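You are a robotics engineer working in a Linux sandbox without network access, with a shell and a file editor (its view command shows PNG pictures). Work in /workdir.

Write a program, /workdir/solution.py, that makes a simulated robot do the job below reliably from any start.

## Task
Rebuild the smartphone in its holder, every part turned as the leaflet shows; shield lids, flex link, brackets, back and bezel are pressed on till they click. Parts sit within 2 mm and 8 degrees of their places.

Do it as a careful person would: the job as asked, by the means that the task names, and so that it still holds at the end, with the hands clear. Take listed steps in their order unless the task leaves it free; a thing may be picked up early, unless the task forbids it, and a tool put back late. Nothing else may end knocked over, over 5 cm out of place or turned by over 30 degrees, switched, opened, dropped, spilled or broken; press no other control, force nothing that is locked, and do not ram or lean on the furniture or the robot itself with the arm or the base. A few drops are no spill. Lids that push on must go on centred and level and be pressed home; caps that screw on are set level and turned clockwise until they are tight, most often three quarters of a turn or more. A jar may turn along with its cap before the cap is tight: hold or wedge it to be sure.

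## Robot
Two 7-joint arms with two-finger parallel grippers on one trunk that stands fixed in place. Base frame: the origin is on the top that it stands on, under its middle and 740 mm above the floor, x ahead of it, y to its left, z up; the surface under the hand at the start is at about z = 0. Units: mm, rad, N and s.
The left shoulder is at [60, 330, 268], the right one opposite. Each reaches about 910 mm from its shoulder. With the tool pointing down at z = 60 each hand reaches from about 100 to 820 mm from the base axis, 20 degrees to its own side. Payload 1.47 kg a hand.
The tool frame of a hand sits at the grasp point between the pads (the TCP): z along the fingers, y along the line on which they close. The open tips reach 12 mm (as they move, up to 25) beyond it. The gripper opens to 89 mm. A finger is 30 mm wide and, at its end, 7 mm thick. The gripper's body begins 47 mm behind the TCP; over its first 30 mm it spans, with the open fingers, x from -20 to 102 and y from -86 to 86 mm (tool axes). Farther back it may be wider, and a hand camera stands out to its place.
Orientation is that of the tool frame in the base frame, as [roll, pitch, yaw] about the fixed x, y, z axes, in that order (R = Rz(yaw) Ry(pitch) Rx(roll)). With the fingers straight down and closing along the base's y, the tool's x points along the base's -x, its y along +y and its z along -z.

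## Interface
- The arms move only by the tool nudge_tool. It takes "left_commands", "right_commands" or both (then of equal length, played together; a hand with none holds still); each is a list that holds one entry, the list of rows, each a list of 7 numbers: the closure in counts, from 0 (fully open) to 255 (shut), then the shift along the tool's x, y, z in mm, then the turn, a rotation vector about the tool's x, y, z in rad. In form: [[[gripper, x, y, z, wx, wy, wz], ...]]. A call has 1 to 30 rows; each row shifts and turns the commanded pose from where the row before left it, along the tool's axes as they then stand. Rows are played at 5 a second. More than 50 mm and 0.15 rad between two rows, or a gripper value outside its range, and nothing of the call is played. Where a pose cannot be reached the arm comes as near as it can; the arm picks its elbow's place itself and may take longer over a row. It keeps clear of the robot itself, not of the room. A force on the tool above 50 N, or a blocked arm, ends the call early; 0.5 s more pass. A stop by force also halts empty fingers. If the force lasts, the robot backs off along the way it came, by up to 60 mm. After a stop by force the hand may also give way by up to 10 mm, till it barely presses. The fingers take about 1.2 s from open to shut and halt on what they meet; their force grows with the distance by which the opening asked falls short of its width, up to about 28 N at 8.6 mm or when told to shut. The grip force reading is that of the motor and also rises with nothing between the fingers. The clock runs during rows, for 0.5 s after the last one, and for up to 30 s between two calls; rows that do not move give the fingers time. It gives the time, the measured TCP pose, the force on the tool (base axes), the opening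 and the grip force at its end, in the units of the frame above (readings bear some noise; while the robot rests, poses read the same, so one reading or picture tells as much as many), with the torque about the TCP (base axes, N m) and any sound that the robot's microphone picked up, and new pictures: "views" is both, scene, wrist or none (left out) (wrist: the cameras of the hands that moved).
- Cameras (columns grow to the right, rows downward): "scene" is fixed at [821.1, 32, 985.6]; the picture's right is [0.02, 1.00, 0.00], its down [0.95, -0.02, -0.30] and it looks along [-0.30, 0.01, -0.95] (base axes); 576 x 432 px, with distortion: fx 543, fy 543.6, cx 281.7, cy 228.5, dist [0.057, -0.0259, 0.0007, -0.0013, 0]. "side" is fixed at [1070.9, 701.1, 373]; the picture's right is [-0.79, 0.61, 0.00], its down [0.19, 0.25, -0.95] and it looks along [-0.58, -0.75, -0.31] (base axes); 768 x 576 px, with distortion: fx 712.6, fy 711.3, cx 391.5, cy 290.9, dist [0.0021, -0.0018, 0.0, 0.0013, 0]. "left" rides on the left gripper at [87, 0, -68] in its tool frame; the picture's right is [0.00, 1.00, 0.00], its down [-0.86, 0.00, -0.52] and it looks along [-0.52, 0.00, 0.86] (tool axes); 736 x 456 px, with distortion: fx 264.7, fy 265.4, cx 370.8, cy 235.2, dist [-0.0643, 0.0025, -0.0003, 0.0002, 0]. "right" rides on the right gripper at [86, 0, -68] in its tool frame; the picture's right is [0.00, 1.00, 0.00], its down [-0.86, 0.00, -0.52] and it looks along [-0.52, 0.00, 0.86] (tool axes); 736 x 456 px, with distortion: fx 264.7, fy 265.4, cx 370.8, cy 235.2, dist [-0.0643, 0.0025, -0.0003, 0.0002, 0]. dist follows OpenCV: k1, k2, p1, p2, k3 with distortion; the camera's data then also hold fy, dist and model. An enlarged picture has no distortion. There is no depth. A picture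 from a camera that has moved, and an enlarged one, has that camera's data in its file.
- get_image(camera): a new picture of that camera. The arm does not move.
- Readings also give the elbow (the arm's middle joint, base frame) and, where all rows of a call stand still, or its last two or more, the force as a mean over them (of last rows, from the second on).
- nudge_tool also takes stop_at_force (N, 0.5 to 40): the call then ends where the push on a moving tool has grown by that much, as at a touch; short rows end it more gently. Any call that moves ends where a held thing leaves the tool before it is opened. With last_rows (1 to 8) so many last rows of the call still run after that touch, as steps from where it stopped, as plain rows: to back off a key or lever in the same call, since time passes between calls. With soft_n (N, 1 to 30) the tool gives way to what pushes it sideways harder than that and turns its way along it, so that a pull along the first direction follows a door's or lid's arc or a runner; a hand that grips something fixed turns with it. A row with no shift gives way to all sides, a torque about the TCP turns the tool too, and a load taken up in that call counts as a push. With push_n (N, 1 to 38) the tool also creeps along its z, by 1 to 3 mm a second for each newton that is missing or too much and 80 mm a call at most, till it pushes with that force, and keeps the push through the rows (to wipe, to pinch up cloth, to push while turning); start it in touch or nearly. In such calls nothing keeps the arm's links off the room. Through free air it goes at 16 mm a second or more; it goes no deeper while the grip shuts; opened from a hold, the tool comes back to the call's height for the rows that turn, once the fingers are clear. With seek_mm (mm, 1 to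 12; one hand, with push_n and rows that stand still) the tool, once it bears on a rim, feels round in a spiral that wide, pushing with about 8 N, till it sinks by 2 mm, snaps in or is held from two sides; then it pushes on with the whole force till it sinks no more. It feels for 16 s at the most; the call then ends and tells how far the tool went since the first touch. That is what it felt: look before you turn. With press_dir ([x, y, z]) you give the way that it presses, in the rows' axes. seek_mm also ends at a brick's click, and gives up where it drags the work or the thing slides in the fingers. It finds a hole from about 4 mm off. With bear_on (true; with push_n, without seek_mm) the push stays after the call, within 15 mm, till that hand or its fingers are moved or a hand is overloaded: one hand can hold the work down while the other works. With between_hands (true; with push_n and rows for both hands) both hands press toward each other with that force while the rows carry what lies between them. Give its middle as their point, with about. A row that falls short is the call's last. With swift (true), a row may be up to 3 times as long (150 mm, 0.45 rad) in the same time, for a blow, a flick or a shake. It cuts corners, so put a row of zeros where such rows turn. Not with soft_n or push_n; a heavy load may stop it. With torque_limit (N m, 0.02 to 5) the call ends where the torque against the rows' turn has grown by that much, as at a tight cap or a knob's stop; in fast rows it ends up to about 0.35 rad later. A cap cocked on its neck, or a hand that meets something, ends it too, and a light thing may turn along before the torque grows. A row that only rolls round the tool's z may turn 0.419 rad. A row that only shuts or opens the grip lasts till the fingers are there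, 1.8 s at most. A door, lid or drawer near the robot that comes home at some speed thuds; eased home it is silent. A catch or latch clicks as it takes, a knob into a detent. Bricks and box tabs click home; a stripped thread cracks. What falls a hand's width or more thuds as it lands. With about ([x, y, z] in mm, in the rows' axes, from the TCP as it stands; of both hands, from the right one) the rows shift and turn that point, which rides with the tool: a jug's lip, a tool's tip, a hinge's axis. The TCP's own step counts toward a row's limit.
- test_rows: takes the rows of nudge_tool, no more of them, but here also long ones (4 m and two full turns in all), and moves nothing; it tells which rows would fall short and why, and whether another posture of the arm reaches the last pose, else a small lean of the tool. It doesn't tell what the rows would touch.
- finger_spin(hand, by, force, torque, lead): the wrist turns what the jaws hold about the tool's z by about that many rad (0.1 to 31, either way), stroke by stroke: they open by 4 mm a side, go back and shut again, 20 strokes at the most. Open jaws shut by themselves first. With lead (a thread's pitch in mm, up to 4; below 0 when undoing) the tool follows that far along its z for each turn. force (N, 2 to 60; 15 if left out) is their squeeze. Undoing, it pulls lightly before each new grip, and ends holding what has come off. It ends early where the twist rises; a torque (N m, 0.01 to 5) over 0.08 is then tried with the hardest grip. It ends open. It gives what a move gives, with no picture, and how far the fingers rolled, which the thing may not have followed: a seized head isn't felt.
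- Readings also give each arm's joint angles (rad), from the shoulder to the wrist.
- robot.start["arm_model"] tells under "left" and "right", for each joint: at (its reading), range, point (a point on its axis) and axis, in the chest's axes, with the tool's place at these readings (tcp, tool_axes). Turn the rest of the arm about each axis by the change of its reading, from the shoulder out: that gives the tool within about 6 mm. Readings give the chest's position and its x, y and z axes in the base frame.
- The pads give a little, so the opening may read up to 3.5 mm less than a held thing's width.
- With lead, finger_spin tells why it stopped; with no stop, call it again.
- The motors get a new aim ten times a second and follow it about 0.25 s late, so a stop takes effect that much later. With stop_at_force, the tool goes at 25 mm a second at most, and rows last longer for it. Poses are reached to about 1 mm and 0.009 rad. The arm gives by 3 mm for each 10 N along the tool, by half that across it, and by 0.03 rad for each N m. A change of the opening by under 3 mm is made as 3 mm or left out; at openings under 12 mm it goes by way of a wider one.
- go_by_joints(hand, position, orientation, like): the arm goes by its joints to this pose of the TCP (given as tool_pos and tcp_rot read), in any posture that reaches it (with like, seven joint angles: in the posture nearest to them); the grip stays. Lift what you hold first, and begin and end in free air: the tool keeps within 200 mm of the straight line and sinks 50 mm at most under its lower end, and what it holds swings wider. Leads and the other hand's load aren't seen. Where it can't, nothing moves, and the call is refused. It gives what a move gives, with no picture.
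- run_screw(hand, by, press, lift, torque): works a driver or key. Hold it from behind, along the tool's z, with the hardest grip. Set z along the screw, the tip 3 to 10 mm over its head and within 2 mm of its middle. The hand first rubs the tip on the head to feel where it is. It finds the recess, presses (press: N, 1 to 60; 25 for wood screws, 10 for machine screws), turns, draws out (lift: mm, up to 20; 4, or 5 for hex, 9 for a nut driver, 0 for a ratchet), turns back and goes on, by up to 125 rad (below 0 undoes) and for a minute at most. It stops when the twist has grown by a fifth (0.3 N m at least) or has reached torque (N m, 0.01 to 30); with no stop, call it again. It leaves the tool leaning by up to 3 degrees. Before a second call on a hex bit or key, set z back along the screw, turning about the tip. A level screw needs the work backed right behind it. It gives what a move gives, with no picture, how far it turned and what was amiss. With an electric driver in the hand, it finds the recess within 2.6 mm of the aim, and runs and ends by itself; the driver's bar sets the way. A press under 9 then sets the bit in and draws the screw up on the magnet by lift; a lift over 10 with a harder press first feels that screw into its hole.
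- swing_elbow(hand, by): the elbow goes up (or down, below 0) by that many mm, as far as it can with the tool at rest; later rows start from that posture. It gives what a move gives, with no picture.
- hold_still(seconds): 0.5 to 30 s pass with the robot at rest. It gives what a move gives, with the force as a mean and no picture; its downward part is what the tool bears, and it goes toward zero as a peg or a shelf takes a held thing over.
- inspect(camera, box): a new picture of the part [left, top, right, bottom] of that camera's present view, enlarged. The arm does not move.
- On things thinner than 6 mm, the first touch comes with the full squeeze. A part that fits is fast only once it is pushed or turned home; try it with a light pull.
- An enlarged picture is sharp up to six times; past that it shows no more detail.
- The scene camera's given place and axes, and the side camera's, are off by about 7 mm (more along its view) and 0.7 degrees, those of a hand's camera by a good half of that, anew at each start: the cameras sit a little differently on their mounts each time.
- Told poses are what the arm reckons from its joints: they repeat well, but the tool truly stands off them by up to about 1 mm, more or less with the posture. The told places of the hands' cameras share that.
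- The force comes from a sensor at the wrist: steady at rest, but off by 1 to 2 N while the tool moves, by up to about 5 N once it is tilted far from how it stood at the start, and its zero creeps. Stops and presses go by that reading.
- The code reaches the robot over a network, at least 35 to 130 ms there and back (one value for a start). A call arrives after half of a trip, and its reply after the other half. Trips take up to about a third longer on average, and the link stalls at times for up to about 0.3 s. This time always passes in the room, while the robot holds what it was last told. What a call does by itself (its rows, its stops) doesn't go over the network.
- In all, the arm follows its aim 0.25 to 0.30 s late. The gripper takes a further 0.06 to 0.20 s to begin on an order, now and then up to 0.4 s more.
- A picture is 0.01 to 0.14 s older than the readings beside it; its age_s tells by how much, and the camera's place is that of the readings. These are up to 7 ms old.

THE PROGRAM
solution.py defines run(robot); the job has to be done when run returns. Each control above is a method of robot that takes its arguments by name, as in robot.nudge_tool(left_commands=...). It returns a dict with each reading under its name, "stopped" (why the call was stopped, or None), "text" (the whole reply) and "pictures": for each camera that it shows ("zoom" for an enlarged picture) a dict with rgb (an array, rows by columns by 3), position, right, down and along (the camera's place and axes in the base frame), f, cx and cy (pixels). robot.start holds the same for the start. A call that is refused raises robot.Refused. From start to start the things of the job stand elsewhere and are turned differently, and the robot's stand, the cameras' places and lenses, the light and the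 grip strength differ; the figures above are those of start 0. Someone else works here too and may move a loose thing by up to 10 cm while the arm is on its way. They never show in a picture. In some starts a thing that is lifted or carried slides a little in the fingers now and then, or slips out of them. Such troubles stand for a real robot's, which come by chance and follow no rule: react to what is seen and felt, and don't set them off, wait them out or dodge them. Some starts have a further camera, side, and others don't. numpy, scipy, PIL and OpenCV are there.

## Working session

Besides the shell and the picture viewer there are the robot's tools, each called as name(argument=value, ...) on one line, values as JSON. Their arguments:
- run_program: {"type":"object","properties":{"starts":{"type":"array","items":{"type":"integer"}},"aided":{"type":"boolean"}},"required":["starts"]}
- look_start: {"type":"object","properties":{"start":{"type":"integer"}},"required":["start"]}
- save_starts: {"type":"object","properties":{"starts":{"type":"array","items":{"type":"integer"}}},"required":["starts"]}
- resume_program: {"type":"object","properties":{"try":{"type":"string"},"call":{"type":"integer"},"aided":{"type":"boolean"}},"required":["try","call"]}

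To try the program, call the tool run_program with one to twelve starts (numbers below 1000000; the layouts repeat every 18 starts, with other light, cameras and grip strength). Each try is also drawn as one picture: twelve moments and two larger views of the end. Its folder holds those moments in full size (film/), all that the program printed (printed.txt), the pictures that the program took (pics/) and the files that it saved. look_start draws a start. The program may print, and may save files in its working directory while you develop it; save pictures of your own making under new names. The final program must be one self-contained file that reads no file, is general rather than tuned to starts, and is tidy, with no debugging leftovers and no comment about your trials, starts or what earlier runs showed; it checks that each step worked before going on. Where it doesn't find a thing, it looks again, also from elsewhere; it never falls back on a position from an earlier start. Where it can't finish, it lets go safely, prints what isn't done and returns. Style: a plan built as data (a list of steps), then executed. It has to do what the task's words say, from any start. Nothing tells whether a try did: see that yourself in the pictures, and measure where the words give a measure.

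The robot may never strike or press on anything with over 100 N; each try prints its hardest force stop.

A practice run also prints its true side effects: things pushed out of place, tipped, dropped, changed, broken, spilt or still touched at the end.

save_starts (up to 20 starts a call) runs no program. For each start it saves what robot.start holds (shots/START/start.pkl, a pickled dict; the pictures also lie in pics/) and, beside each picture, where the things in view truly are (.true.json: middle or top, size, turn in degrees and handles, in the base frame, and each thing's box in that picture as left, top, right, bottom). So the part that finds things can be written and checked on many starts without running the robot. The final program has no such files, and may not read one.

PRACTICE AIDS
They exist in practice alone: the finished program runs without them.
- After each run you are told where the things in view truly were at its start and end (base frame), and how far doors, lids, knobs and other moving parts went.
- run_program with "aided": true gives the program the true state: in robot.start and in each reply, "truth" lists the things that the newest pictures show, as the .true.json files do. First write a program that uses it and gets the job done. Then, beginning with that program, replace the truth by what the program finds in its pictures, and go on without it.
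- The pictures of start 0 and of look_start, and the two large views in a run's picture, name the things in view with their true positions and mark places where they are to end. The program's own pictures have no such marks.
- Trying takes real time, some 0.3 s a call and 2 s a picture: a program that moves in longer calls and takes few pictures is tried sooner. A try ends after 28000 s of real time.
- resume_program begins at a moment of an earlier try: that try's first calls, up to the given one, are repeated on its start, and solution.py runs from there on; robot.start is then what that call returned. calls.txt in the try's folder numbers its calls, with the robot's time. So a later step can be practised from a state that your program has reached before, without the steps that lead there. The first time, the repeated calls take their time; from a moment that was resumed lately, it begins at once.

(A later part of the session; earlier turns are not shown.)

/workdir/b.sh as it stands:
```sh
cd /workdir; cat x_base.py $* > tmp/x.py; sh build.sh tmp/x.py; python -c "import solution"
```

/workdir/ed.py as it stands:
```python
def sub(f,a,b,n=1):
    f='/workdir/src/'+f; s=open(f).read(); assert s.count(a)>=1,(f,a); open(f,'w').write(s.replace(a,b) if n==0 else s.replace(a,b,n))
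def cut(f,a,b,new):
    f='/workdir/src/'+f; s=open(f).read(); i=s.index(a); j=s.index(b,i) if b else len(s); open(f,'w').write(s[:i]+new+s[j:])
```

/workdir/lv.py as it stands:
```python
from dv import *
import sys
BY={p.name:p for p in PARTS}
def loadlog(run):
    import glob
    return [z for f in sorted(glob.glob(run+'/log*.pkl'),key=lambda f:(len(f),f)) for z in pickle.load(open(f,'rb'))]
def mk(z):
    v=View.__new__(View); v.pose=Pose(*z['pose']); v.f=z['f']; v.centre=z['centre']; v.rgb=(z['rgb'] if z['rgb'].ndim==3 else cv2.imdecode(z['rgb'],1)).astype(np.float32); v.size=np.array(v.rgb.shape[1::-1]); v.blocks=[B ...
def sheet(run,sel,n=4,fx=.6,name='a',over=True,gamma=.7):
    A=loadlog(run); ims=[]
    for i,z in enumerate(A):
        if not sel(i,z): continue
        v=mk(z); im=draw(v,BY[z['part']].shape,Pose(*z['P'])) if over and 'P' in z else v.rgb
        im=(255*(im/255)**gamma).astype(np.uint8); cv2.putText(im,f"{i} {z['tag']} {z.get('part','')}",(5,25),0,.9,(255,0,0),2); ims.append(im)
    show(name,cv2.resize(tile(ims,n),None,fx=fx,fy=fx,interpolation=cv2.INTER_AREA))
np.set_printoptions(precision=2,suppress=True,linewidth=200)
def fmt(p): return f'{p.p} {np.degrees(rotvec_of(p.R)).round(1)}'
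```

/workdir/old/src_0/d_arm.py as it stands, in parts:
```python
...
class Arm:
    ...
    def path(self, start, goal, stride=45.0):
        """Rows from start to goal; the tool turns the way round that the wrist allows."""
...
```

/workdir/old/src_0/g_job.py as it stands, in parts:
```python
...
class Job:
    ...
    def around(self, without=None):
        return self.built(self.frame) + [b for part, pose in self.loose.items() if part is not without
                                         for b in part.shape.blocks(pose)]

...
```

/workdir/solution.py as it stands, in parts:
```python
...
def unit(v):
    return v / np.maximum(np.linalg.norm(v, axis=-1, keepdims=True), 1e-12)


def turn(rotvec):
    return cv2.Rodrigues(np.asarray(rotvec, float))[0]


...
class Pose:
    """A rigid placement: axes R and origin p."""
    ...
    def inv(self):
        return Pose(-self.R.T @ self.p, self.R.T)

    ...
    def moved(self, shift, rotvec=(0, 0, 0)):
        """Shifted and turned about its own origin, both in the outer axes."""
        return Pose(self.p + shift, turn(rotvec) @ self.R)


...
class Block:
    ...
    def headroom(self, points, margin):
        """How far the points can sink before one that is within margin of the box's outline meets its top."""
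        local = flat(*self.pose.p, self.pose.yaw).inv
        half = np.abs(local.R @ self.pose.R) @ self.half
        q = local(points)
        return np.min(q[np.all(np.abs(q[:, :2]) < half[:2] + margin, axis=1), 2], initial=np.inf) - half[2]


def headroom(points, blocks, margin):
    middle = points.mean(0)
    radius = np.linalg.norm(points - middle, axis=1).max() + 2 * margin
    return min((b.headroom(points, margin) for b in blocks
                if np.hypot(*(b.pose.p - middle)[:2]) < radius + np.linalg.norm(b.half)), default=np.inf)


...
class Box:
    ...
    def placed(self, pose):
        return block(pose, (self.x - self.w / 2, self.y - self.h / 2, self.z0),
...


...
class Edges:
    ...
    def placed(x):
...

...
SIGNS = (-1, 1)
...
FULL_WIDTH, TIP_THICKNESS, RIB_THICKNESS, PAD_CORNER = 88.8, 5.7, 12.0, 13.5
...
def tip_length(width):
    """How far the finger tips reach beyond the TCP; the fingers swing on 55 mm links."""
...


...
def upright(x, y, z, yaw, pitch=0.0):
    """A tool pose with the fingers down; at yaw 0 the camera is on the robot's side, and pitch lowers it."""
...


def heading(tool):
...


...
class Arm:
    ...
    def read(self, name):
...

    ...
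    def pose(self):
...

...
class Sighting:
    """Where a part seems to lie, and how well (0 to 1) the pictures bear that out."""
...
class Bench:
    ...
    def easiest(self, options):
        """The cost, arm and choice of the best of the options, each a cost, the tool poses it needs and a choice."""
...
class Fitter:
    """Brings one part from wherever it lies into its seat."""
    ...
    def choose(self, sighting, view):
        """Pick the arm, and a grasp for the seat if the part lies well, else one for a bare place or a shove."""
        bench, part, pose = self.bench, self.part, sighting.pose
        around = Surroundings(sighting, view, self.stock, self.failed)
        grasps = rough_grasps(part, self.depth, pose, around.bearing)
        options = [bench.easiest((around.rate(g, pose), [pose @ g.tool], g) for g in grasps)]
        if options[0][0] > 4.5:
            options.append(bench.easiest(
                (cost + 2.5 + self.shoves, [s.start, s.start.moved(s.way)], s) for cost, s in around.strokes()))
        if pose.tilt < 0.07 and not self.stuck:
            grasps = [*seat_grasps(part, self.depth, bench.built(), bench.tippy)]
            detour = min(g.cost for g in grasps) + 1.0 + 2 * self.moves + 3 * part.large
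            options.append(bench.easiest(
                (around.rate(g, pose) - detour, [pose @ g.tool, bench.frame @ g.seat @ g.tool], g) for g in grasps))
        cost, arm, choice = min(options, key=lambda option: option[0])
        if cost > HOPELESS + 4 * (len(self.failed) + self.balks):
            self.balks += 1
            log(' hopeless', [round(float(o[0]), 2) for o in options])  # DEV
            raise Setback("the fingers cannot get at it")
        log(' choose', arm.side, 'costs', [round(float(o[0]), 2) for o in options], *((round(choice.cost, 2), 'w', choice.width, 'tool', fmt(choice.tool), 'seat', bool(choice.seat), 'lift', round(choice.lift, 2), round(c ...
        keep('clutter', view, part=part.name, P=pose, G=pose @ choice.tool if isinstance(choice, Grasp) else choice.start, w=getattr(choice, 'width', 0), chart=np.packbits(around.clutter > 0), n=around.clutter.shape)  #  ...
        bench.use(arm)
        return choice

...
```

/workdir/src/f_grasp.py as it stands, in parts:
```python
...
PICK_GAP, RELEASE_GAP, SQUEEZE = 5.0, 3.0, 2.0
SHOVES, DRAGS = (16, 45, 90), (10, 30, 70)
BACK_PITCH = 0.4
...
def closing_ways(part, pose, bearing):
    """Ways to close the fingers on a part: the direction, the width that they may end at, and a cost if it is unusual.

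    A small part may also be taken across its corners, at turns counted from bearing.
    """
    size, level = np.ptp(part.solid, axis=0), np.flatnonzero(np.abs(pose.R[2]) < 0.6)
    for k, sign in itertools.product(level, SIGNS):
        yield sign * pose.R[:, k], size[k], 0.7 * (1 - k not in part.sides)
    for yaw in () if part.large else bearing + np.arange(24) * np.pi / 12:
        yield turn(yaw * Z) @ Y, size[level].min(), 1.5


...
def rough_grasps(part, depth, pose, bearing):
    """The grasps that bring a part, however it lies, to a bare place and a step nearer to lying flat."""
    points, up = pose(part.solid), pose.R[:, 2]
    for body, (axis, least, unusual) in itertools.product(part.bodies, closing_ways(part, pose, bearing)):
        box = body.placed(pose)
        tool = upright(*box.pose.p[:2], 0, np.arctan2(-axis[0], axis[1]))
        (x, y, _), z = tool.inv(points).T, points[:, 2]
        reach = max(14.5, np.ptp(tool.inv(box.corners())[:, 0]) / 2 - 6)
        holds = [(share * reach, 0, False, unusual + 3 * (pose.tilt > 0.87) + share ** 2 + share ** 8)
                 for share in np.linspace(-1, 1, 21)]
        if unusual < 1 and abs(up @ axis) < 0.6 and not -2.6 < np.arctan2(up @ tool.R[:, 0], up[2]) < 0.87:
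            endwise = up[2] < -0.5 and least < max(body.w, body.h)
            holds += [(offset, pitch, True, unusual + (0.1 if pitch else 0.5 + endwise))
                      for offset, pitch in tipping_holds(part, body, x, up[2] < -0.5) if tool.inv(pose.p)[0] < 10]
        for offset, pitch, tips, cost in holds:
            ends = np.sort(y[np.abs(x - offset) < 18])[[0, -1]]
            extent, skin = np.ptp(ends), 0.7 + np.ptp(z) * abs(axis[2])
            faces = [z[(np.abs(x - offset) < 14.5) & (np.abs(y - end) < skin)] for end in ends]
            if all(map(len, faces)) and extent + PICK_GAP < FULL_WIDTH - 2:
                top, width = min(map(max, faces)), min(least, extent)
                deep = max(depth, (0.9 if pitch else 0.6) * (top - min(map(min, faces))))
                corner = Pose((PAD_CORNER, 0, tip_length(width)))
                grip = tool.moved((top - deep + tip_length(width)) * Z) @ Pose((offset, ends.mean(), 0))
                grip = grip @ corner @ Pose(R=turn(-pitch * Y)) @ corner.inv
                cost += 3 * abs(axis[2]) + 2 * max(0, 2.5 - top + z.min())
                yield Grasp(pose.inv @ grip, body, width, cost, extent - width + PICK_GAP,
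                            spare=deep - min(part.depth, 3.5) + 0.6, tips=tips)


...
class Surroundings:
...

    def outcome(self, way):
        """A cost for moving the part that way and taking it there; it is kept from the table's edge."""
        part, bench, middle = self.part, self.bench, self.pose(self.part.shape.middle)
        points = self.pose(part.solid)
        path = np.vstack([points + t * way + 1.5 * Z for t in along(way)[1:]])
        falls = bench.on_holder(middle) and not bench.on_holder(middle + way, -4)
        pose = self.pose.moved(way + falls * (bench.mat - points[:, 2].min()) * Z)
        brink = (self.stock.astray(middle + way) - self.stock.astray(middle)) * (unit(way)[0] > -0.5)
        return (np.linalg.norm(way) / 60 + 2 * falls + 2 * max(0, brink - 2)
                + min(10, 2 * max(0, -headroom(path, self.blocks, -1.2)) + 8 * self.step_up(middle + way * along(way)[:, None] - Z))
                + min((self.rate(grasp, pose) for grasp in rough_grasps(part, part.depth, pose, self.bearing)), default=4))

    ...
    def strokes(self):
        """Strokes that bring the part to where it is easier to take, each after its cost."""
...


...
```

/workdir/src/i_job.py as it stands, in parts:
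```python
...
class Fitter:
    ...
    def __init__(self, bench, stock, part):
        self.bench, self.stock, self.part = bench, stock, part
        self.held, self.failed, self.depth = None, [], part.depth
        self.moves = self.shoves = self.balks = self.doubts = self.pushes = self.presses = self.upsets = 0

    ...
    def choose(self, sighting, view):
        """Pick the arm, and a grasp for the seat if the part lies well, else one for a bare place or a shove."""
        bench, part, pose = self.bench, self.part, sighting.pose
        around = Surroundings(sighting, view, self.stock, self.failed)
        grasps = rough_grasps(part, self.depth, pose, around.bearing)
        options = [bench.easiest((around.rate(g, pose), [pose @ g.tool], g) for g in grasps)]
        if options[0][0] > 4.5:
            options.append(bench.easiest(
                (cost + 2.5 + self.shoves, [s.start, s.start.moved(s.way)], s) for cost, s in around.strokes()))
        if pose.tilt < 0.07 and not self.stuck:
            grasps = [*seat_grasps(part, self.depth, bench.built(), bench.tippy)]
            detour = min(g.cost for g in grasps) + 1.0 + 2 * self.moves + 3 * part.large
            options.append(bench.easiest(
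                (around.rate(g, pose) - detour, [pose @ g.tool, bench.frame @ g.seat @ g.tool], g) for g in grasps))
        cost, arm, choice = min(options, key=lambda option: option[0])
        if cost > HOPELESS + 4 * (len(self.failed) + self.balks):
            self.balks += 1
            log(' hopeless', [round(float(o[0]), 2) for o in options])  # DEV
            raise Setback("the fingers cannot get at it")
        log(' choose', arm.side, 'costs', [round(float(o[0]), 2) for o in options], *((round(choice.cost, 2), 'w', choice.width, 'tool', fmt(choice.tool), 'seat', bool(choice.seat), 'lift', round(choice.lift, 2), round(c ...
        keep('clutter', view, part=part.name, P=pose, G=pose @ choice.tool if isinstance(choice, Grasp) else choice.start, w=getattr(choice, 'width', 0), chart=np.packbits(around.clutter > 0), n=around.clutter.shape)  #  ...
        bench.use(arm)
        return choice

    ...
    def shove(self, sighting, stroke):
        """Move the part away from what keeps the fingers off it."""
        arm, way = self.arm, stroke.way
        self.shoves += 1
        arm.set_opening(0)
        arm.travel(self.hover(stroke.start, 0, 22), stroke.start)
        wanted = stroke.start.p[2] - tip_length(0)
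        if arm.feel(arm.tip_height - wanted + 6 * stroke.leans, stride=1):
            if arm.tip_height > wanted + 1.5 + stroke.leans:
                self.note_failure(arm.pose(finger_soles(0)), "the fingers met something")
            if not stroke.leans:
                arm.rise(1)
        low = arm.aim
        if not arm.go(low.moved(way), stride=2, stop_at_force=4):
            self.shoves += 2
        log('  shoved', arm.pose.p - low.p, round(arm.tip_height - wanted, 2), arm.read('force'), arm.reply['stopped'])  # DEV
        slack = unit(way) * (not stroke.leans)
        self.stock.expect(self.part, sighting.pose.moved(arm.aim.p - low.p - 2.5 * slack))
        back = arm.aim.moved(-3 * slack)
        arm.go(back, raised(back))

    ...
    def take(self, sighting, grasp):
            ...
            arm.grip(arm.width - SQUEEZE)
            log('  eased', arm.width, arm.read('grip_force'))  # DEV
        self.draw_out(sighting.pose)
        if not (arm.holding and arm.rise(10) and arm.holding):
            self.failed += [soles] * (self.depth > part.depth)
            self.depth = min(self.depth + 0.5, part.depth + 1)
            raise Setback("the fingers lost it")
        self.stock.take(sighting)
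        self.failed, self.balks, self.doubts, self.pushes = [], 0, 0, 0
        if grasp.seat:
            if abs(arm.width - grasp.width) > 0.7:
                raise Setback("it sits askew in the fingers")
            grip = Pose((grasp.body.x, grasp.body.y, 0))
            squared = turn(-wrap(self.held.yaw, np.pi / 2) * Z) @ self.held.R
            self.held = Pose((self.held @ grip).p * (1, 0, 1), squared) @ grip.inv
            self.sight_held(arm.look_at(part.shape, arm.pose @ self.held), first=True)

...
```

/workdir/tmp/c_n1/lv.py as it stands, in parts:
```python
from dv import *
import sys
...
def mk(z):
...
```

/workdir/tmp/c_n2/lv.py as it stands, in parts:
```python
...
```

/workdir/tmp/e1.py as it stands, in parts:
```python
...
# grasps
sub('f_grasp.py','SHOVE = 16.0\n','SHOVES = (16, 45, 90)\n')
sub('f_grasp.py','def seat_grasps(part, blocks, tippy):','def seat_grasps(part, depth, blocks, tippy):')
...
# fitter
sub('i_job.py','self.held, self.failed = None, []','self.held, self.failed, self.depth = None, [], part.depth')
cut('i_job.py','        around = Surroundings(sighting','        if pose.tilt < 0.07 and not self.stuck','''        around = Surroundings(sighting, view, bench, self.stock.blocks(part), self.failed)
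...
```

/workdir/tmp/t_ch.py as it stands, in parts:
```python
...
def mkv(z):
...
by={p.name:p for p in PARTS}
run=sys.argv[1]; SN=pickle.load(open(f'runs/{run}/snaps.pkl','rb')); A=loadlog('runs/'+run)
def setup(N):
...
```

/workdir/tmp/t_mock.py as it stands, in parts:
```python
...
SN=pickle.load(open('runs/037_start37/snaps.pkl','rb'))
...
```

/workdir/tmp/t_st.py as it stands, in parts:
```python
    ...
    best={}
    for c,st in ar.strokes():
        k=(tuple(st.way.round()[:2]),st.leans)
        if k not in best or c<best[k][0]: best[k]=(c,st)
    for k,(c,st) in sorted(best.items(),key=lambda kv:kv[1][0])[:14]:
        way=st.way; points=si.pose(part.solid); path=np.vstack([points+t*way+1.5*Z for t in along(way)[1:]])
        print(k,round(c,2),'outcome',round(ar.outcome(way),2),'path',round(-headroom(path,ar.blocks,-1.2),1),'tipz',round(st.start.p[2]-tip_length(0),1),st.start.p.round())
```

```bash
cd /workdir && cat > tmp/e.py <<'E'
from ed import *
sub('f_grasp.py',"SHOVES, DRAGS = (16, 45, 90), (10, 30, 70)","SHOVES, DRAGS = (16, 45, 26, 90), (10, 30, 70)")
sub('f_grasp.py','''    """Ways to close the fingers on a part: the direction, the width that they may end at, and a cost if it is unusual.

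    A small part may also be taken across its corners, at turns counted from bearing.
    """
    size, level = np.ptp(part.solid, axis=0), np.flatnonzero(np.abs(pose.R[2]) < 0.6)
    for k, sign in itertools.product(level, SIGNS):
        yield sign * pose.R[:, k], size[k], 0.7 * (1 - k not in part.sides)
    for yaw in () if part.large else bearing + np.arange(24) * np.pi / 12:
        yield turn(yaw * Z) @ Y, size[level].min(), 1.5
''','''    """Ways to close the fingers on a part: the direction, the hand's roll, the width to end at, and a cost if unusual.

    The hand may roll along with a large part that leans. A small part may also be taken across its corners, at turns
    counted from bearing.
    """
    size, level = np.ptp(part.solid, axis=0), np.flatnonzero(np.abs(pose.R[2]) < 0.6)
    for k, sign in itertools.product(level, SIGNS):
        axis = sign * pose.R[:, k]
        for share in (0, 0.5, 0.75, 1) if part.large and size[k] * abs(axis[2]) > 6 else (0,):
            yield axis, -share * np.arcsin(axis[2]), size[k], 0.7 * (1 - k not in part.sides) + bool(share)
    for yaw in () if part.large else bearing + np.arange(24) * np.pi / 12:
        yield turn(yaw * Z) @ Y, 0, size[level].min(), 1.5
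''')
sub('f_grasp.py','''    points, up = pose(part.solid), pose.R[:, 2]
    for body, (axis, least, unusual) in itertools.product(part.bodies, closing_ways(part, pose, bearing)):
        box = body.placed(pose)
        tool = upright(*box.pose.p[:2], 0, np.arctan2(-axis[0], axis[1]))
        (x, y, _), z = tool.inv(points).T, points[:, 2]
''','''    points, up = pose(part.solid), pose.R[:, 2]
    height = np.ptp(part.solid, axis=0)[np.abs(pose.R[2]).argmax()]
    for body, (axis, roll, least, unusual) in itertools.product(part.bodies, closing_ways(part, pose, bearing)):
        box = body.placed(pose)
        tool = upright(*box.pose.p[:2], 0, np.arctan2(-axis[0], axis[1])) @ Pose(R=turn(roll * X))
        (x, y, z), slope = (tool.inv(points) * (1, 1, -1)).T, abs(axis @ tool.R[:, 2])
''')
sub('f_grasp.py',"extent, skin = np.ptp(ends), 0.7 + np.ptp(z) * abs(axis[2])","extent, skin = np.ptp(ends), 0.7 + height * slope")
sub('f_grasp.py','''                corner = Pose((PAD_CORNER, 0, tip_length(width)))
                grip = tool.moved((top - deep + tip_length(width)) * Z) @ Pose((offset, ends.mean(), 0))
                grip = grip @ corner @ Pose(R=turn(-pitch * Y)) @ corner.inv
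                cost += 3 * abs(axis[2]) + 2 * max(0, 2.5 - top + z.min())
''','''                grip = tool @ Pose((offset, ends.mean(), deep - top - tip_length(width)))
                corner = Pose((PAD_CORNER, 0, tip_length(width)))
                dip = abs(np.sin(roll)) * ((extent + PICK_GAP) / 2 + TIP_THICKNESS)
                room = deep + (grip @ corner).p[2] - dip - points[:, 2].min()
                cost += 3 * slope + 2 * max(0, 2.5 - room) + max(0, max(map(min, faces)) - top - 15) / 4
                grip = grip @ corner @ Pose(R=turn(-pitch * Y)) @ corner.inv
''')
sub('f_grasp.py','''    def outcome(self, way):
''','''    def settled(self, pose):
        """How a large part that leans comes to lie at a new place: it sinks about its low edge till it meets something."""
        points, up = pose(self.part.solid), pose.R[:, 2] * np.sign(pose.R[2, 2])
        pivot = Pose(points[points[:, 2].argmin()])
        for share in np.linspace(1, 0.125, 8) if self.part.large and 0.6 < up[2] < 0.99 else ():
            sunk = pivot.moved(0, share * np.cross(up, Z)) @ pivot.inv @ pose
            if headroom(sunk(self.part.solid), self.blocks, -1.2) > -1.5:
                return sunk
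        return pose

    def outcome(self, way):
''')
sub('f_grasp.py',"pose = self.pose.moved(way + falls * (bench.mat - points[:, 2].min()) * Z)","pose = self.settled(self.pose.moved(way + falls * (bench.mat - points[:, 2].min()) * Z))")
sub('i_job.py',"self.held, self.failed, self.depth = None, [], part.depth","self.held, self.failed, self.stalls, self.depth = None, [], [], part.depth")
sub('i_job.py','''            options.append(bench.easiest(
                (cost + 2.5 + self.shoves, [s.start, s.start.moved(s.way)], s) for cost, s in around.strokes()))
''','''            options.append(bench.easiest(
                (cost + 2.5 + self.shoves + 4 * sum(unit(s.way) @ way > 0.9 for way in self.stalls),
                 [s.start, s.start.moved(s.way)], s) for cost, s in around.strokes()))
''')
sub('i_job.py',"            self.shoves += 2\n","            self.stalls.append(unit(way))\n")
sub('i_job.py',"self.failed, self.balks, self.doubts, self.pushes = [], 0, 0, 0","self.failed, self.stalls, self.balks, self.doubts, self.pushes = [], [], 0, 0, 0")
E
cp solution.py tmp/sol_2245.py; PYTHONPATH=$PYTHONPATH:. python tmp/e.py && sh b.sh x_none.py && python chk.py
sed -i 's/for c,st in ar.strokes/for c,sk in ar.strokes/; s/k=(tuple(st.way.round()\[:2\]),st.leans)/k=(tuple(sk.way.round()[:2].tolist()),sk.leans)/; s/best\[k\]=(c,st)/best[k]=(c,sk)/; s/for k,(c,st) in/for k,(c,sk) in/; s/way=st.way/way=sk.way/; s/st\.start/sk.start/g; s/\[:14\]/[:7]/' tmp/t_st.py
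python tmp/t_st.py 054_start97 263 344; python tmp/t_ch.py 054_start97 263 303 316 344 | grep -v TEXT
```

```text
unknown attrs ['Refused', 'exc_info', 'go_by_joints', 'nudge_tool', 'process_time', 'sliding_window_view', 'stride_tricks', 'sub', 'time']
unused []
--- 263 clutter [496.28 150.84  23.97] 30 span [ 4.09 42.64]
((16.0, -0.0), False) 1.27 outcome 1.27 path -2.2 tipz 17.1 [412. 151.  41.]
((26.0, -0.0), False) 1.43 outcome 1.43 path -2.2 tipz 17.1 [412. 151.  41.]
((-16.0, 0.0), False) 3.27 outcome 3.27 path -2.3 tipz 17.1 [581. 150.  41.]
((0.0, 16.0), False) 3.83 outcome 3.27 path -7.5 tipz 35.2 [436. 107.  59.]
((45.0, -0.0), False) 5.38 outcome 5.38 path 1.8 tipz 17.1 [412. 151.  41.]
((-26.0, 0.0), False) 6.16 outcome 6.16 path 1.4 tipz 29.6 [581. 150.  54.]
((-45.0, 0.0), False) 6.48 outcome 6.48 path 1.4 tipz 29.6 [581. 150.  54.]
--- 344 clutter [574.04 145.34  24.01] 30 span [ 4.26 42.54]
((-16.0, 1.0), False) 1.27 outcome 1.27 path -2.2 tipz 5.3 [658. 138.  29.]
((-26.0, 2.0), False) 1.43 outcome 1.43 path -2.2 tipz 5.3 [658. 138.  29.]
((-45.0, 4.0), False) 1.75 outcome 1.75 path -2.2 tipz 5.3 [658. 138.  29.]
((2.0, 26.0), False) 3.23 outcome 3.23 path -2.2 tipz 33.1 [570. 101.  57.]
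((1.0, 16.0), False) 3.27 outcome 3.27 path -2.2 tipz 33.1 [570. 101.  57.]
((16.0, -1.0), False) 3.27 outcome 3.27 path -1.6 tipz 29.6 [490. 152.  54.]
((26.0, -2.0), False) 3.43 outcome 3.43 path -1.6 tipz 29.6 [490. 152.  54.]
--- 263 clutter [496.28 150.84  23.97] 30
 choose left costs [1.0] 1.0 w 64.0 tool [ 0.   -0.07 21.65] [-127.2  127.2    0.3] seat False lift 0.0 0.0 tips False
    G [496.34 159.72  39.16] [149.7  -0.5  -0.1] cpu 0.5
--- 303 clutter [504.89 149.33  24.59] 30
 choose left costs [1.0] 1.0 w 64.0 tool [ 0.   -0.25 21.78] [-126.9  126.9    0.9] seat False lift 0.0 0.0 tips False
[1]    G [505.25 158.17  39.95] [150.   -3.   -0.8] cpu 0.5
--- 316 clutter [527.87 146.45  24.85] 30
 choose left costs [1.0] 1.0 w 64.0 tool [ 0.   -0.39 21.88] [-126.7  126.7    1.3] seat False lift 0.0 0.0 tips False
[2]    G [528.87 155.32  40.29] [149.8  -8.3  -2.2] cpu 0.5
--- 344 clutter [574.04 145.34  24.01] 30
 choose left costs [1.0] 1.0 w 64.0 tool [ 0.   -0.06 21.64] [-127.2  127.2    0.2] seat False lift 0.0 0.0 tips False
[3]    G [574.78 154.14  39.21] [149.7  -6.3  -1.7] cpu 0.5
```

```bash
cd /workdir && head -12 tmp/t_mock.py | cut -c1-200; for v in A B; do mkdir -p tmp/b$v; for f in runs tmp lv.py dev.py lib0.py shots start0; do ln -sfn /workdir/$f tmp/b$v/$f; done; done; cp tmp/sol_2245.py tmp/bA/solution.py; cp solution.py tmp/bB/solution.py
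cat > tmp/t_cmp.py <<'E'
import sys,glob,os
sys.path.insert(0,os.getcwd())
src=open('tmp/t_ch.py').read()
out=open(sys.argv[1],'w')
for d in sorted(glob.glob('runs/04[1479]_*')+glob.glob('runs/05[014]_*')):
    if not os.path.exists(d+'/snaps.pkl'): continue
    sys.argv=['x',d[5:]]
    try: exec(src)
    except Exception as e: print('skip',d,e); continue
    for i,z in enumerate(A):
        if z['tag']!='clutter': continue
        part=by[z['part']]; P=Pose(*z['P'])
        if not 0.07<P.tilt<3.07: continue
        r,b,s=setup([N for N in SN if N['part']==part.name][-1]); f=Fitter(b,s,part); si=Sighting(part,P,.8)
        try:
            c=f.choose(si,mkv(z))
            txt=('G',round(float(c.cost),2),*(P@c.tool).p.round(1).tolist(),round(float(np.degrees(np.arcsin((P@c.tool).R[2,1])))),round(float(np.degrees(heading(P@c.tool)))),c.tips) if isinstance(c,Grasp) else ('S',*c.way.round().tolist(),c.leans)
        except Setback as e: txt=('hopeless',)
        print(d[5:],i,part.name.replace(' ','_'),round(np.degrees(P.tilt)),*txt,file=out,flush=True)
E
for v in A B; do (cd tmp/b$v && OMP_NUM_THREADS=1 nohup nice python tmp/t_cmp.py /workdir/tmp/cmp$v.txt > /workdir/tmp/cmp$v.log 2>&1 &); done; sleep 60; wc -l tmp/cmp?.txt; tail -3 tmp/cmpB.log | cut -c1-200; python mkres.py 054_start97 1678.7 bezel
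```

```text
import pickle,time,numpy as np, solution as S
from solution import *
S.say=lambda *a,**k: print(*a,**k)
st=pickle.load(open('shots/1/start.pkl','rb'))
class Refused(Exception): pass
class Fake:
    Refused=Refused
    def __init__(s): s.start=st; s.r=dict(st); s.r.update(stopped=None,text=''); s.ch={h:Chain(st,h) for h in('left','right')}; s.hold=None
    def pose(s,h): return Pose(s.r[h+'_tool_pos'],Rotation.from_euler('xyz',s.r[h+'_tcp_rot']).as_matrix())
    def setp(s,h,p): s.r=dict(s.r); s.r[h+'_tool_pos']=p.p; s.r[h+'_tcp_rot']=Rotation.from_matrix(p.R).as_euler('xyz')
    def nudge_tool(s,**k):
        h='left' if 'left_commands' in k else 'right'; p=s.pose(h)
  20 tmp/cmpA.txt
  20 tmp/cmpB.txt
  40 total
back 1678.7 call 1168
```

resume_program(try="054_start97", call=1168)

```text
start 97: the program ran to its end; ended at 1933 s after 176 calls; force stops 0; side effects: none; picture: runs/055_start97/film.png
truly, at the start (base frame, mm): clamped phone frame middle [485.0, 100.0, 18.0], turned 90.0 degrees; main camera middle [622.0, -47.0, 7.0], turned -103.0 degrees; wide camera middle [360.0, 144.0, 7.0], turned -90.0 degrees; front camera middle [636.0, -119.0, 7.0], turned 37.0 degrees; earpiece middle [619.0, 70.0, 7.0], turned 36.0 degrees; ringer module middle [385.0, 13.0, 7.0], turned -20.0 degrees; headphone jack middle [688.0, 182.0, 3.0], turned 167.0 degrees; vibration unit middle [358.0, 357.0, 7.0], turned 177.0 degrees; antenna module middle [467.0, -4.0, 7.0], turned 104.0 degrees; fingerprint sensor middle [408.0, -133.0, 7.0], turned -37.0 degrees; green main board middle [530.0, -70.0, 15.0], turned 90.0 degrees; blue charging board middle [546.0, 240.0, 16.0], turned 90.0 degrees; smartphone battery middle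 [565.0, -170.0, 16.0], turned 90.0 degrees; large shield lid middle [610.0, -30.0, 15.0], turned 90.0 degrees; small shield lid middle [610.0, -90.0, 15.0], turned 90.0 degrees; main flex link middle [480.0, 310.0, 14.0], turned 90.0 degrees
truly, at the end (base frame, mm): clamped phone frame middle [485.0, 100.0, 18.0], turned 90.0 degrees; main camera middle [426.0, 80.0, 31.0], turned 0.0 degrees; wide camera middle [426.0, 95.0, 31.0], turned -90.0 degrees; front camera middle [426.0, 108.0, 31.0], turned 90.0 degrees; earpiece middle [426.0, 121.0, 31.0], turned 90.0 degrees; ringer module middle [542.0, 80.0, 31.0], turned 90.0 degrees; headphone jack middle [542.0, 119.0, 31.0], turned 90.0 degrees; vibration unit middle [520.0, 123.0, 31.0], turned -89.0 degrees; antenna module middle [500.0, 123.0, 31.0], turned 90.0 degrees; fingerprint sensor middle [479.0, 123.0, 31.0], turned 180.0 degrees; green main board middle [451.0, 100.0, 30.0], turned 90.0 degrees; blue charging board middle [543.0, 100.0, 31.0], turned 89.0 degrees; smartphone battery middle [500.0, 94.0, 31.0], turned 90.0 degrees; large shield lid middle [446.0, 87.0, 33.0], turned 90.0 degrees; small shield lid middle [446.0, 114.0, 33.0], turned 90.0 degrees; main flex link middle [500.0, 100.0, 33.0], turned 90.0 degrees
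The phone is rebuilt.
real | 341 | cpu | 43 | 0 | setbacks
```

```bash
cd /workdir; grep -v "false touch\|steer\|resight\|frame \[" runs/055_start97/log.txt | cut -c1-200 | head -40; ps aux | grep t_cmp | grep -v grep | wc -l; wc -l tmp/cmp?.txt; tail -3 tmp/cmpB.log | cut -c1-200; diff tmp/cmpA.txt tmp/cmpB.txt | grep -c '^>'
```

```text
== back 1678.7
[0]survey 99.8917933113135 6 [('back', ([494., 149.]), (0.3))]
[5][6]  close back [496.3  150.94  23.99] []
[7]  close back [496.3  150.94  23.99] [('back', ([496.25, 150.56,  23.79]), 30, (0.7), 0.0)]
 choose left costs [1.25] 1.25 w 64.0 tool [-0.   -0.01 21.6 ] [-127.3  127.3    0. ] seat False lift 0.0 0.0 tips False
[8][9]  refit [0.07 0.35 0.  ] 0.9
  depth error -1.14
  shut 64.0 18.6 [-1.3  1.8  3. ]
 aside -1.0 [455.43 419.31  38.58] [180.    0.1   0. ] [-0.  0. -0.]
  down True [ 0.57 -0.21 -2.38] [-1.2  0.5  1.3] [ 0.02  0.17 -0.23  2.49  0.08  0.49 -0.27]
== back 1757.2
[10][11]  close back [456.1  419.66  17.63] [('back', ([455.65, 419.4 ,  17.27]), 0, (0.84), 0.0)]
 choose left costs [0.0, -6.0] 0.8 w 64 tool [ 0.    0.   21.59] [ 127.3 -127.3   -0. ] seat True lift 0.0 -inf tips False
[12][13]  refit [ 0.12  0.05 -0.  ] 0.91
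  touch True 0.21 [-1.9 -0.1  3. ]
  depth error -0.07
[14]  refit [ 0.13 -0.31 -0.  ] 0.96
  shut 64.0 16.1 [-0.8  0.3  0.8]
  held [-0.82  0.04  0.22] [-0.01  0.08  0.01] 0.93 64.0
[15]  held [-0.11 -0.04  0.01] [-0.16 -0.14 -0.02] 0.98 64.0
     force 2.3
     down [ 0.14 -0.59  1.46] 0.7 eased [ 0.2  -0.49  2.36]
     seen [ 0.26 -0.3   2.36] 0.51
     force 2.8
     down [-0.04 -0.45  1.25] 0.56 eased [ 0.16 -0.1   1.26]
[19]  seat back [0.27 0.14 0.81] [-0.3  0.9  0.3] 1.11 0.88
     touch 1.07 [0.  0.6 2.5]
      TEXT 1839.7 heard: snap
     press -0.02 [-4.3  2.7 26.7] True 
== bezel 1840.7
[20][21]  close bezel [595.9  431.27  12.42] [('bezel', ([594.96, 429.64,  13.96]), 0, (0.74), 0.0)]
[22]  close bezel [595.9  431.27  12.42] [('bezel', ([595.16, 429.64,  14.31]), 1, (0.74), 0.0)]
 choose left costs [0.02, -1.0] 1.9 w 17 tool [ 0.    0.   24.46] [  0. 180.   0.] seat True lift 1.9 -inf tips False
[23][24]  refit [-0.13  0.06  0.  ] 0.97
  touch True 0.55 [-1.5 -0.2  2.3]
  depth error 0.57
[25]  refit [ 0.04 -0.25 -0.  ] 1.0
  shut 16.8 16.0 [-0.7 -0.1 -0.6]
  held [-0.1  -0.02  0.  ] [0.03 0.47 0.16] 1.0 16.8
[26]  held [1.02 0.01 0.01] [-0.52 -0.3   0.02] 0.92 16.8
0
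  129 tmp/cmpA.txt
  129 tmp/cmpB.txt
  258 total
[126] choose left costs [2.49] 0.99 w 9.0 tool [-7.85  7.75 23.81] [ 126.8 -119.3   43. ] seat False lift 0.0 0.0 tips False
[127] choose right costs [7.12, 7.91] 4.26 w 5.0 tool [-23.1   10.73   2.42] [-68.5  70.2 -70.4] seat False lift 0.0 0.0 tips False
[128]
52
```

View /workdir/runs/055_start97/film.png

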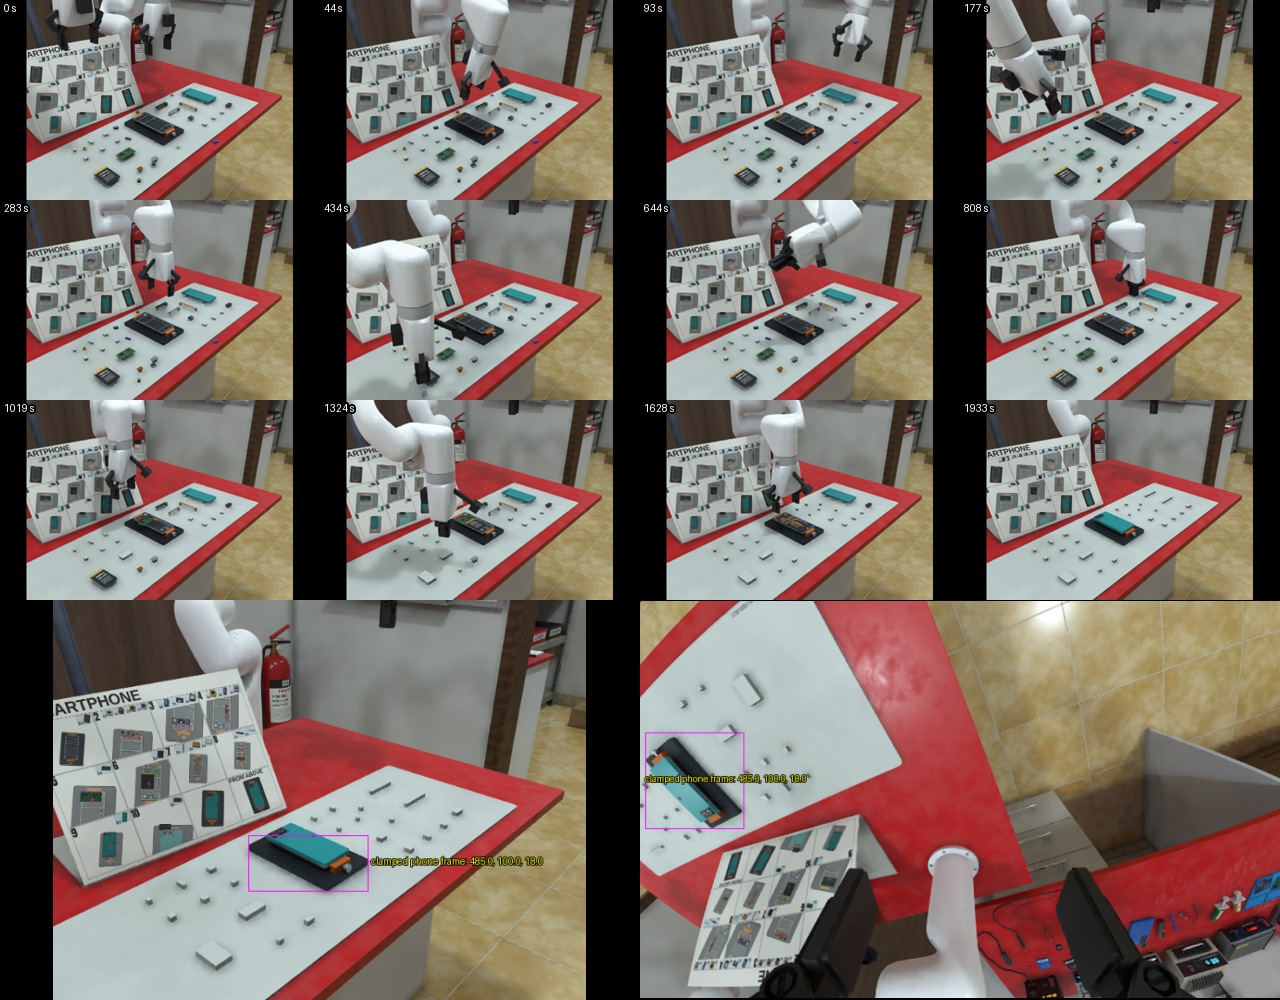

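```bash
cd /workdir && paste -d'|' tmp/cmpA.txt tmp/cmpB.txt | awk -F'|' '$1!=$2 {n=split($2,b," "); s=""; for(i=5;i<=n;i++) s=s" "b[i]; print $1" ==>"s}' | grep -v "054_start97 [23].. back" | cut -c1-190; python tmp/ends.py 054 2>&1 | cut -c1-220 | tail -14
```

```text
041_start58 50 earpiece 165 G 1.13 419.6 111.7 55.6 0 67 True ==> G 1.13 419.6 111.7 55.5 0 67 True
041_start58 55 earpiece 167 G 1.15 420.2 111.4 55.2 0 67 True ==> G 1.15 420.2 111.4 55.0 0 67 True
041_start62 100 headphone_jack 28 G 0.99 671.8 145.7 29.1 0 -140 False ==> G 1.01 671.8 145.7 30.3 0 137 False
041_start62 105 headphone_jack 29 G 1.01 671.7 145.9 28.7 0 -140 False ==> G 1.04 671.7 145.9 29.9 0 138 False
041_start65 90 main_camera 22 G 0.78 672.5 -24.4 29.3 0 -139 False ==> G 0.78 672.5 -24.4 29.1 0 -139 False
041_start65 95 main_camera 21 G 0.76 671.3 -23.5 29.0 0 -138 False ==> G 0.76 671.3 -23.5 28.8 0 -138 False
047_start0 57 flex_link 9 G 0.12 559.5 113.1 29.5 0 67 False ==> G 0.12 559.5 113.1 29.5 0 -113 False
047_start0 69 flex_link 94 G 3.89 556.2 96.3 33.4 0 -117 False ==> G 3.89 556.2 96.3 33.3 0 -117 False
047_start6 53 silver_bracket 8 G 0.42 608.9 129.7 26.7 0 -174 False ==> G 0.42 608.9 129.7 26.5 0 -174 False
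049_start68 93 headphone_jack 19 G 0.58 335.6 350.1 28.7 0 -142 False ==> G 0.58 335.6 350.1 28.6 0 -142 False
051_start80 129 headphone_jack 28 G 0.98 671.7 144.9 30.7 0 -140 False ==> G 1.03 671.7 144.9 32.0 0 137 False
051_start83 90 main_camera 22 G 0.79 671.4 -23.2 29.0 0 -138 False ==> G 0.79 671.4 -23.2 28.7 0 -138 False
051_start85 275 back 17 S 90.0 -0.0 -0.0 False ==> G 1.01 506.1 69.4 35.1 17 180 False
051_start86 119 headphone_jack 20 G 0.65 335.6 350.1 28.6 0 -143 False ==> G 0.65 335.6 350.1 28.4 0 -143 False
054_start101 71 main_camera 21 G 0.76 672.9 -23.0 29.4 0 136 False ==> G 0.76 672.9 -23.0 29.1 0 136 False
054_start96 74 main_camera 12 G 0.42 446.6 -10.4 56.5 0 129 False ==> G 0.42 446.6 -10.4 56.2 0 129 False
054_start97 404 back 30 G 2.05 620.6 122.1 26.4 0 160 False ==> G 1.2 581.8 146.2 39.2 30 160 False
054_start97 409 back 30 G 2.04 619.3 121.1 26.3 0 159 False ==> G 1.0 580.8 145.9 39.4 30 159 False
054_start97 414 back 30 G 2.03 619.5 121.8 25.9 0 159 False ==> G 1.0 580.8 146.2 38.9 30 159 False
054_start97 419 back 30 G 2.03 619.7 121.9 26.3 0 160 False ==> G 1.0 580.8 146.0 39.3 30 160 False
054_start97 424 back 30 G 2.03 619.5 121.8 26.1 0 160 False ==> G 1.0 580.6 146.0 39.1 30 160 False
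054_start97 429 back 30 G 2.03 619.8 122.1 26.7 0 160 False ==> G 1.05 580.9 146.1 39.6 30 160 False
054_start97 434 back 30 G 2.05 619.4 122.2 26.1 0 160 False ==> G 1.0 580.5 146.3 39.2 30 160 False
054_start98 97 headphone_jack 28 G 0.98 672.1 145.6 28.0 0 -140 False ==> G 0.99 672.1 145.6 29.2 0 137 False
78 small s xy0.7 h0.05 12.7N snap | large s xy0.7 h-0.27 12.5N snap | flex li xy0.2 h-0.1 9.3N snap | black b xy0.4 h-0.26 13.5N snap | silver  xy0.2 h-0.08 7.8N snap | back xy0.2 h0.24 25.8N snap | bezel xy0.2 h0.32 26.
79 small s xy0.2 h0.06 14.5N snap | large s xy0.1 h0.01 12.7N snap | flex li xy0.2 h-0.05 8.5N snap | black b xy0.2 h-0.06 8.7N snap | silver  xy0.4 h0.05 12.N snap | back xy0.3 h-0.27 23.5N snap | bezel xy0.3 h-0.07 14.
80 small s xy0.7 h-0.07 15.8N snap | large s xy0.3 h0.0 25.8N snap | flex li xy0.1 h-0.11 11.6N snap | black b xy0.1 h0.1 10.3N snap | silver  xy0.3 h-0.03 12.1N snap | back xy0.4 h-0.12 23.3N snap | bezel xy0.2 h0.19 25
81 small s xy0.8 h0.1 13.9N snap | large s xy0.4 h0.01 17.8N snap | flex li xy0.2 h-0.13 7.3N snap | black b xy0.4 h-0.16 9.6N snap | silver  xy0.1 h0.07 8.1N snap | back xy0.2 h0.16 25.5N snap | bezel xy0.3 h1.15 19.N s
82 small s xy0.5 h-0.03 14.7N snap | large s xy0.6 h0.19 27.2N snap | flex li xy0.1 h0.18 10.9N snap | black b xy0.3 h0.16 8.9N snap | silver  xy0.1 h0.05 11.3N snap | back xy0.3 h0.29 23.9N snap | bezel xy0.5 h0.01 14.7
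83 small s xy0.1 h0.08 6.9N snap | large s xy0.4 h0.06 25.N snap | flex li xy0.2 h-0.18 8.2N snap | black b xy0.2 h-0.1 10.9N snap | silver  xy0.3 h-0.04 14.5N snap | back xy0.3 h0.22 28.3N snap | bezel xy0.1 h-0.04 19.6
84 small s xy0.2 h-0.12 10.6N snap | large s xy0.1 h0.01 21.3N snap | flex li xy0.2 h-0.16 11.2N snap | black b xy0.2 h0.08 12.5N snap | silver  xy0.3 h-0.03 8.5N snap | back xy0.2 h0.14 23.N snap | bezel xy0.2 h0.18 20.
85 small s xy0.1 h-0.34 14.3N snap | large s xy0.3 h0.04 26.2N snap | flex li xy0.1 h0.03 10.4N snap | black b xy0.5 h-0.07 10.7N snap | silver  xy0.1 h0.19 8.7N snap | back xy0.1 h0.22 29.8N snap | bezel xy0.1 h-0.0 16.
86 small s - | large s - | flex li - | black b - | silver  - | back - | bezel -
87 small s xy0.1 h-0.2 16.2N snap | large s xy0.5 h-0.13 15.7N snap | flex li xy0.1 h0.09 8.2N snap | black b xy0.3 h0.27 7.9N snap | silver  xy0.0 h-0.04 15.1N snap | back xy0.1 h-0.06 26.1N snap | bezel xy0.2 h-0.04 18
88 small s xy0.1 h-0.14 13.6N snap | large s xy0.4 h-0.08 20.N snap | flex li xy0.2 h-0.14 14.2N snap | black b xy0.5 h-0.17 13.4N snap | silver  xy0.1 h0.06 9.5N snap | back xy0.3 h0.09 23.1N snap | bezel xy0.2 h-0.02 2
89 small s xy0.2 h0.06 7.7N snap | large s xy0.5 h0.04 22.2N snap | flex li xy0.2 h0.09 4.7N snap | black b xy0.3 h0.14 9.2N snap | silver  xy0.2 h0.11 15.1N snap | back xy0.2 h0.29 25.2N snap | bezel xy0.1 h0.09 19.7N s
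```

```bash
cd /workdir && cat > tmp/e.py <<'E'
from ed import *
sub('f_grasp.py',"    height = np.ptp(part.solid, axis=0)[np.abs(pose.R[2]).argmax()]\n",
    "    height = np.ptp(part.solid, axis=0)[np.abs(pose.R[2]).argmax()] if part.large else np.ptp(points[:, 2])\n")
E
PYTHONPATH=$PYTHONPATH:. python tmp/e.py && sh b.sh x_none.py && python chk.py && cp solution.py tmp/bB/solution.py && (cd tmp/bB && timeout 500 python tmp/t_cmp.py /workdir/tmp/cmpB.txt > /workdir/tmp/cmpB.log 2>&1); wc -l tmp/cmpB.txt; paste -d'|' tmp/cmpA.txt tmp/cmpB.txt | awk -F'|' '$1!=$2 {n=split($2,b," "); s=""; for(i=5;i<=n;i++) s=s" "b[i]; print $1" ==>"s}' | grep -v "054_start97 ... back" | cut -c1-190; cat tmp/ends.py
```

```text
unknown attrs ['Refused', 'exc_info', 'go_by_joints', 'nudge_tool', 'process_time', 'sliding_window_view', 'stride_tricks', 'sub', 'time']
unused []
129 tmp/cmpB.txt
047_start0 57 flex_link 9 G 0.12 559.5 113.1 29.5 0 67 False ==> G 0.12 559.5 113.1 29.5 0 -113 False
047_start0 69 flex_link 94 G 3.89 556.2 96.3 33.4 0 -117 False ==> G 3.89 556.2 96.3 33.3 0 -117 False
047_start6 53 silver_bracket 8 G 0.42 608.9 129.7 26.7 0 -174 False ==> G 0.42 608.9 129.7 26.5 0 -174 False
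051_start85 275 back 17 S 90.0 -0.0 -0.0 False ==> G 1.01 506.1 69.4 35.1 17 180 False
from lv import *
import glob,re
ims=[]
for run in sorted(glob.glob('runs/051_start*')):
    L=open(run+'/log.txt').read(); out=[]
    for n in ('small shield lid','large shield lid','flex link','black bracket','silver bracket','back','bezel'):
        ep=L.split('== '+n)[-1].split('\n== ')[0] if '== '+n in L else ''
        s=re.findall(r'seat '+n+r' \[(.*?)\] \[(.*?)\]',ep); p=re.findall(r'press ([-\d.]+) \[.*?([-\d.]+) *\] (\w+)',ep)
        out.append(f"{n[:7]} xy{np.abs(np.array(s[0][0].split(),float)[:2]).max():.1f} h{p[-1][0]} {p[-1][1]}N {'snap' if p[-1][2]=='True' else 'NOSNAP'}" if s and p else n[:7]+' -')
    print(run[-2:],' | '.join(out))
    A=loadlog(run); zs=[z for z in A if z['tag']=='after' and z['part']=='bezel']
    if zs:
        v=mk(zs[-2]); im=cv2.resize((255*(v.rgb/255)**.7).astype(np.uint8),None,fx=.55,fy=.55,interpolation=cv2.INTER_AREA); cv2.putText(im,run[-2:],(5,22),0,.8,(255,0,0),2); ims.append(im)
show('a',tile(ims,4))
```

```bash
cd /workdir && sed -i "s|glob.glob('runs/051_start\*')|glob.glob(f'runs/{sys.argv[1]}_start*')|; s/^import glob,re/import glob,re,sys/; s/run\[-2:\]/run.split('start')[1]/g" tmp/ends.py && python tmp/ends.py 054 | sed 's/ xy/ /g; s/small s/sl/; s/large s/ll/; s/flex li/fx/; s/black b/bb/; s/silver /sb/' | cut -c1-230; grep -h "leant\|heard: [^s]" runs/054_*/log.txt | cut -c1-200 | sort | uniq -c | head -20; grep -c "leant" runs/054_*/log.txt
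```

```text
100 sl 0.1 h0.11 7.3N snap | ll 0.6 h-0.09 19.1N snap | fx 0.3 h-0.21 5.N snap | bb 0.1 h-0.24 8.2N snap | sb 0.2 h-0.05 11.1N snap | back 0.2 h-0.0 21.1N snap | bezel 0.3 h-0.15 19.3N snap
101 sl 0.3 h0.15 12.7N snap | ll 0.3 h-0.13 20.3N snap | fx 0.1 h0.13 7.9N snap | bb 0.1 h0.1 11.N snap | sb 0.3 h0.2 10.7N snap | back 0.3 h0.03 31.7N snap | bezel 0.2 h-0.01 14.9N snap
102 sl 0.1 h0.13 10.2N snap | ll 0.7 h0.05 18.8N snap | fx 0.2 h-0.13 11.8N snap | bb 0.2 h0.22 12.5N snap | sb 0.3 h0.15 8.3N snap | back 0.2 h0.2 25.7N snap | bezel 0.2 h-0.05 17.7N snap
91 sl 0.6 h-0.37 13.2N snap | ll 0.1 h-0.05 23.4N snap | fx 0.1 h-0.1 7.9N snap | bb 0.1 h-0.21 6.8N snap | sb 0.1 h0.03 13.7N snap | back 0.3 h0.02 24.8N snap | bezel 0.1 h0.11 25.4N snap
92 sl 0.4 h0.32 9.5N snap | ll 0.3 h0.11 20.9N snap | fx 0.2 h-0.07 11.9N snap | bb 0.4 h-0.23 8.N snap | sb 0.2 h-0.22 7.5N snap | back 0.2 h-0.05 21.6N snap | bezel 0.1 h0.0 21.4N snap
93 sl 0.2 h0.06 11.7N snap | ll 0.5 h0.33 22.1N snap | fx 2.2 h-0.09 12.N snap | bb 0.3 h0.06 13.N snap | sb 0.2 h0.0 12.9N snap | back 0.3 h0.18 23.5N snap | bezel 0.0 h-0.22 24.7N snap
94 sl 0.1 h-0.04 10.4N snap | ll 0.6 h-0.09 20.5N snap | fx 0.2 h-0.22 14.1N snap | bb 0.3 h-0.15 13.7N snap | sb 0.0 h-0.32 9.4N snap | back 0.3 h-0.18 23.4N snap | bezel 0.3 h-0.2 21.9N snap
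95 sl 0.3 h-0.12 15.5N snap | ll 0.2 h0.06 14.6N snap | fx 0.1 h-0.22 11.7N snap | bb 0.2 h-0.02 15.N snap | sb 0.3 h0.33 14.1N snap | back 0.3 h0.24 26.N snap | bezel 0.1 h0.03 14.5N snap
96 sl 0.5 h-0.17 14.2N snap | ll 0.8 h0.25 19.7N snap | fx 0.4 h-0.01 11.N snap | bb 0.4 h-0.27 13.4N snap | sb 0.1 h0.02 7.6N snap | back 0.3 h0.19 26.8N snap | bezel 0.1 h0.26 16.6N snap
97 sl 0.4 h-0.22 7.1N snap | ll 0.3 h0.08 14.8N snap | fx 0.3 h-0.27 8.9N snap | bb 0.4 h-0.1 8.3N snap | sb 0.3 h-0.25 9.4N snap | back - | bezel -
98 sl 0.4 h-0.27 9.6N snap | ll 0.3 h0.02 26.N snap | fx 0.0 h-0.23 15.4N snap | bb 0.1 h-0.06 12.7N snap | sb 0.1 h-0.13 12.8N snap | back 0.3 h-0.1 20.9N snap | bezel 0.1 h-0.1 23.1N snap
99 sl 0.1 h-0.08 11.7N snap | ll 0.7 h-0.35 17.N snap | fx 0.2 h-0.14 7.N snap | bb 0.7 h0.06 15.N snap | sb 0.3 h-0.11 4.4N snap | back 0.3 h-0.01 28.3N snap | bezel 0.2 h-0.19 21.7N snap
runs/054_start100/log.txt:0
runs/054_start101/log.txt:0
runs/054_start102/log.txt:0
runs/054_start91/log.txt:0
runs/054_start92/log.txt:0
runs/054_start93/log.txt:0
runs/054_start94/log.txt:0
runs/054_start95/log.txt:0
runs/054_start96/log.txt:0
runs/054_start97/log.txt:0
runs/054_start98/log.txt:0
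runs/054_start99/log.txt:0
```

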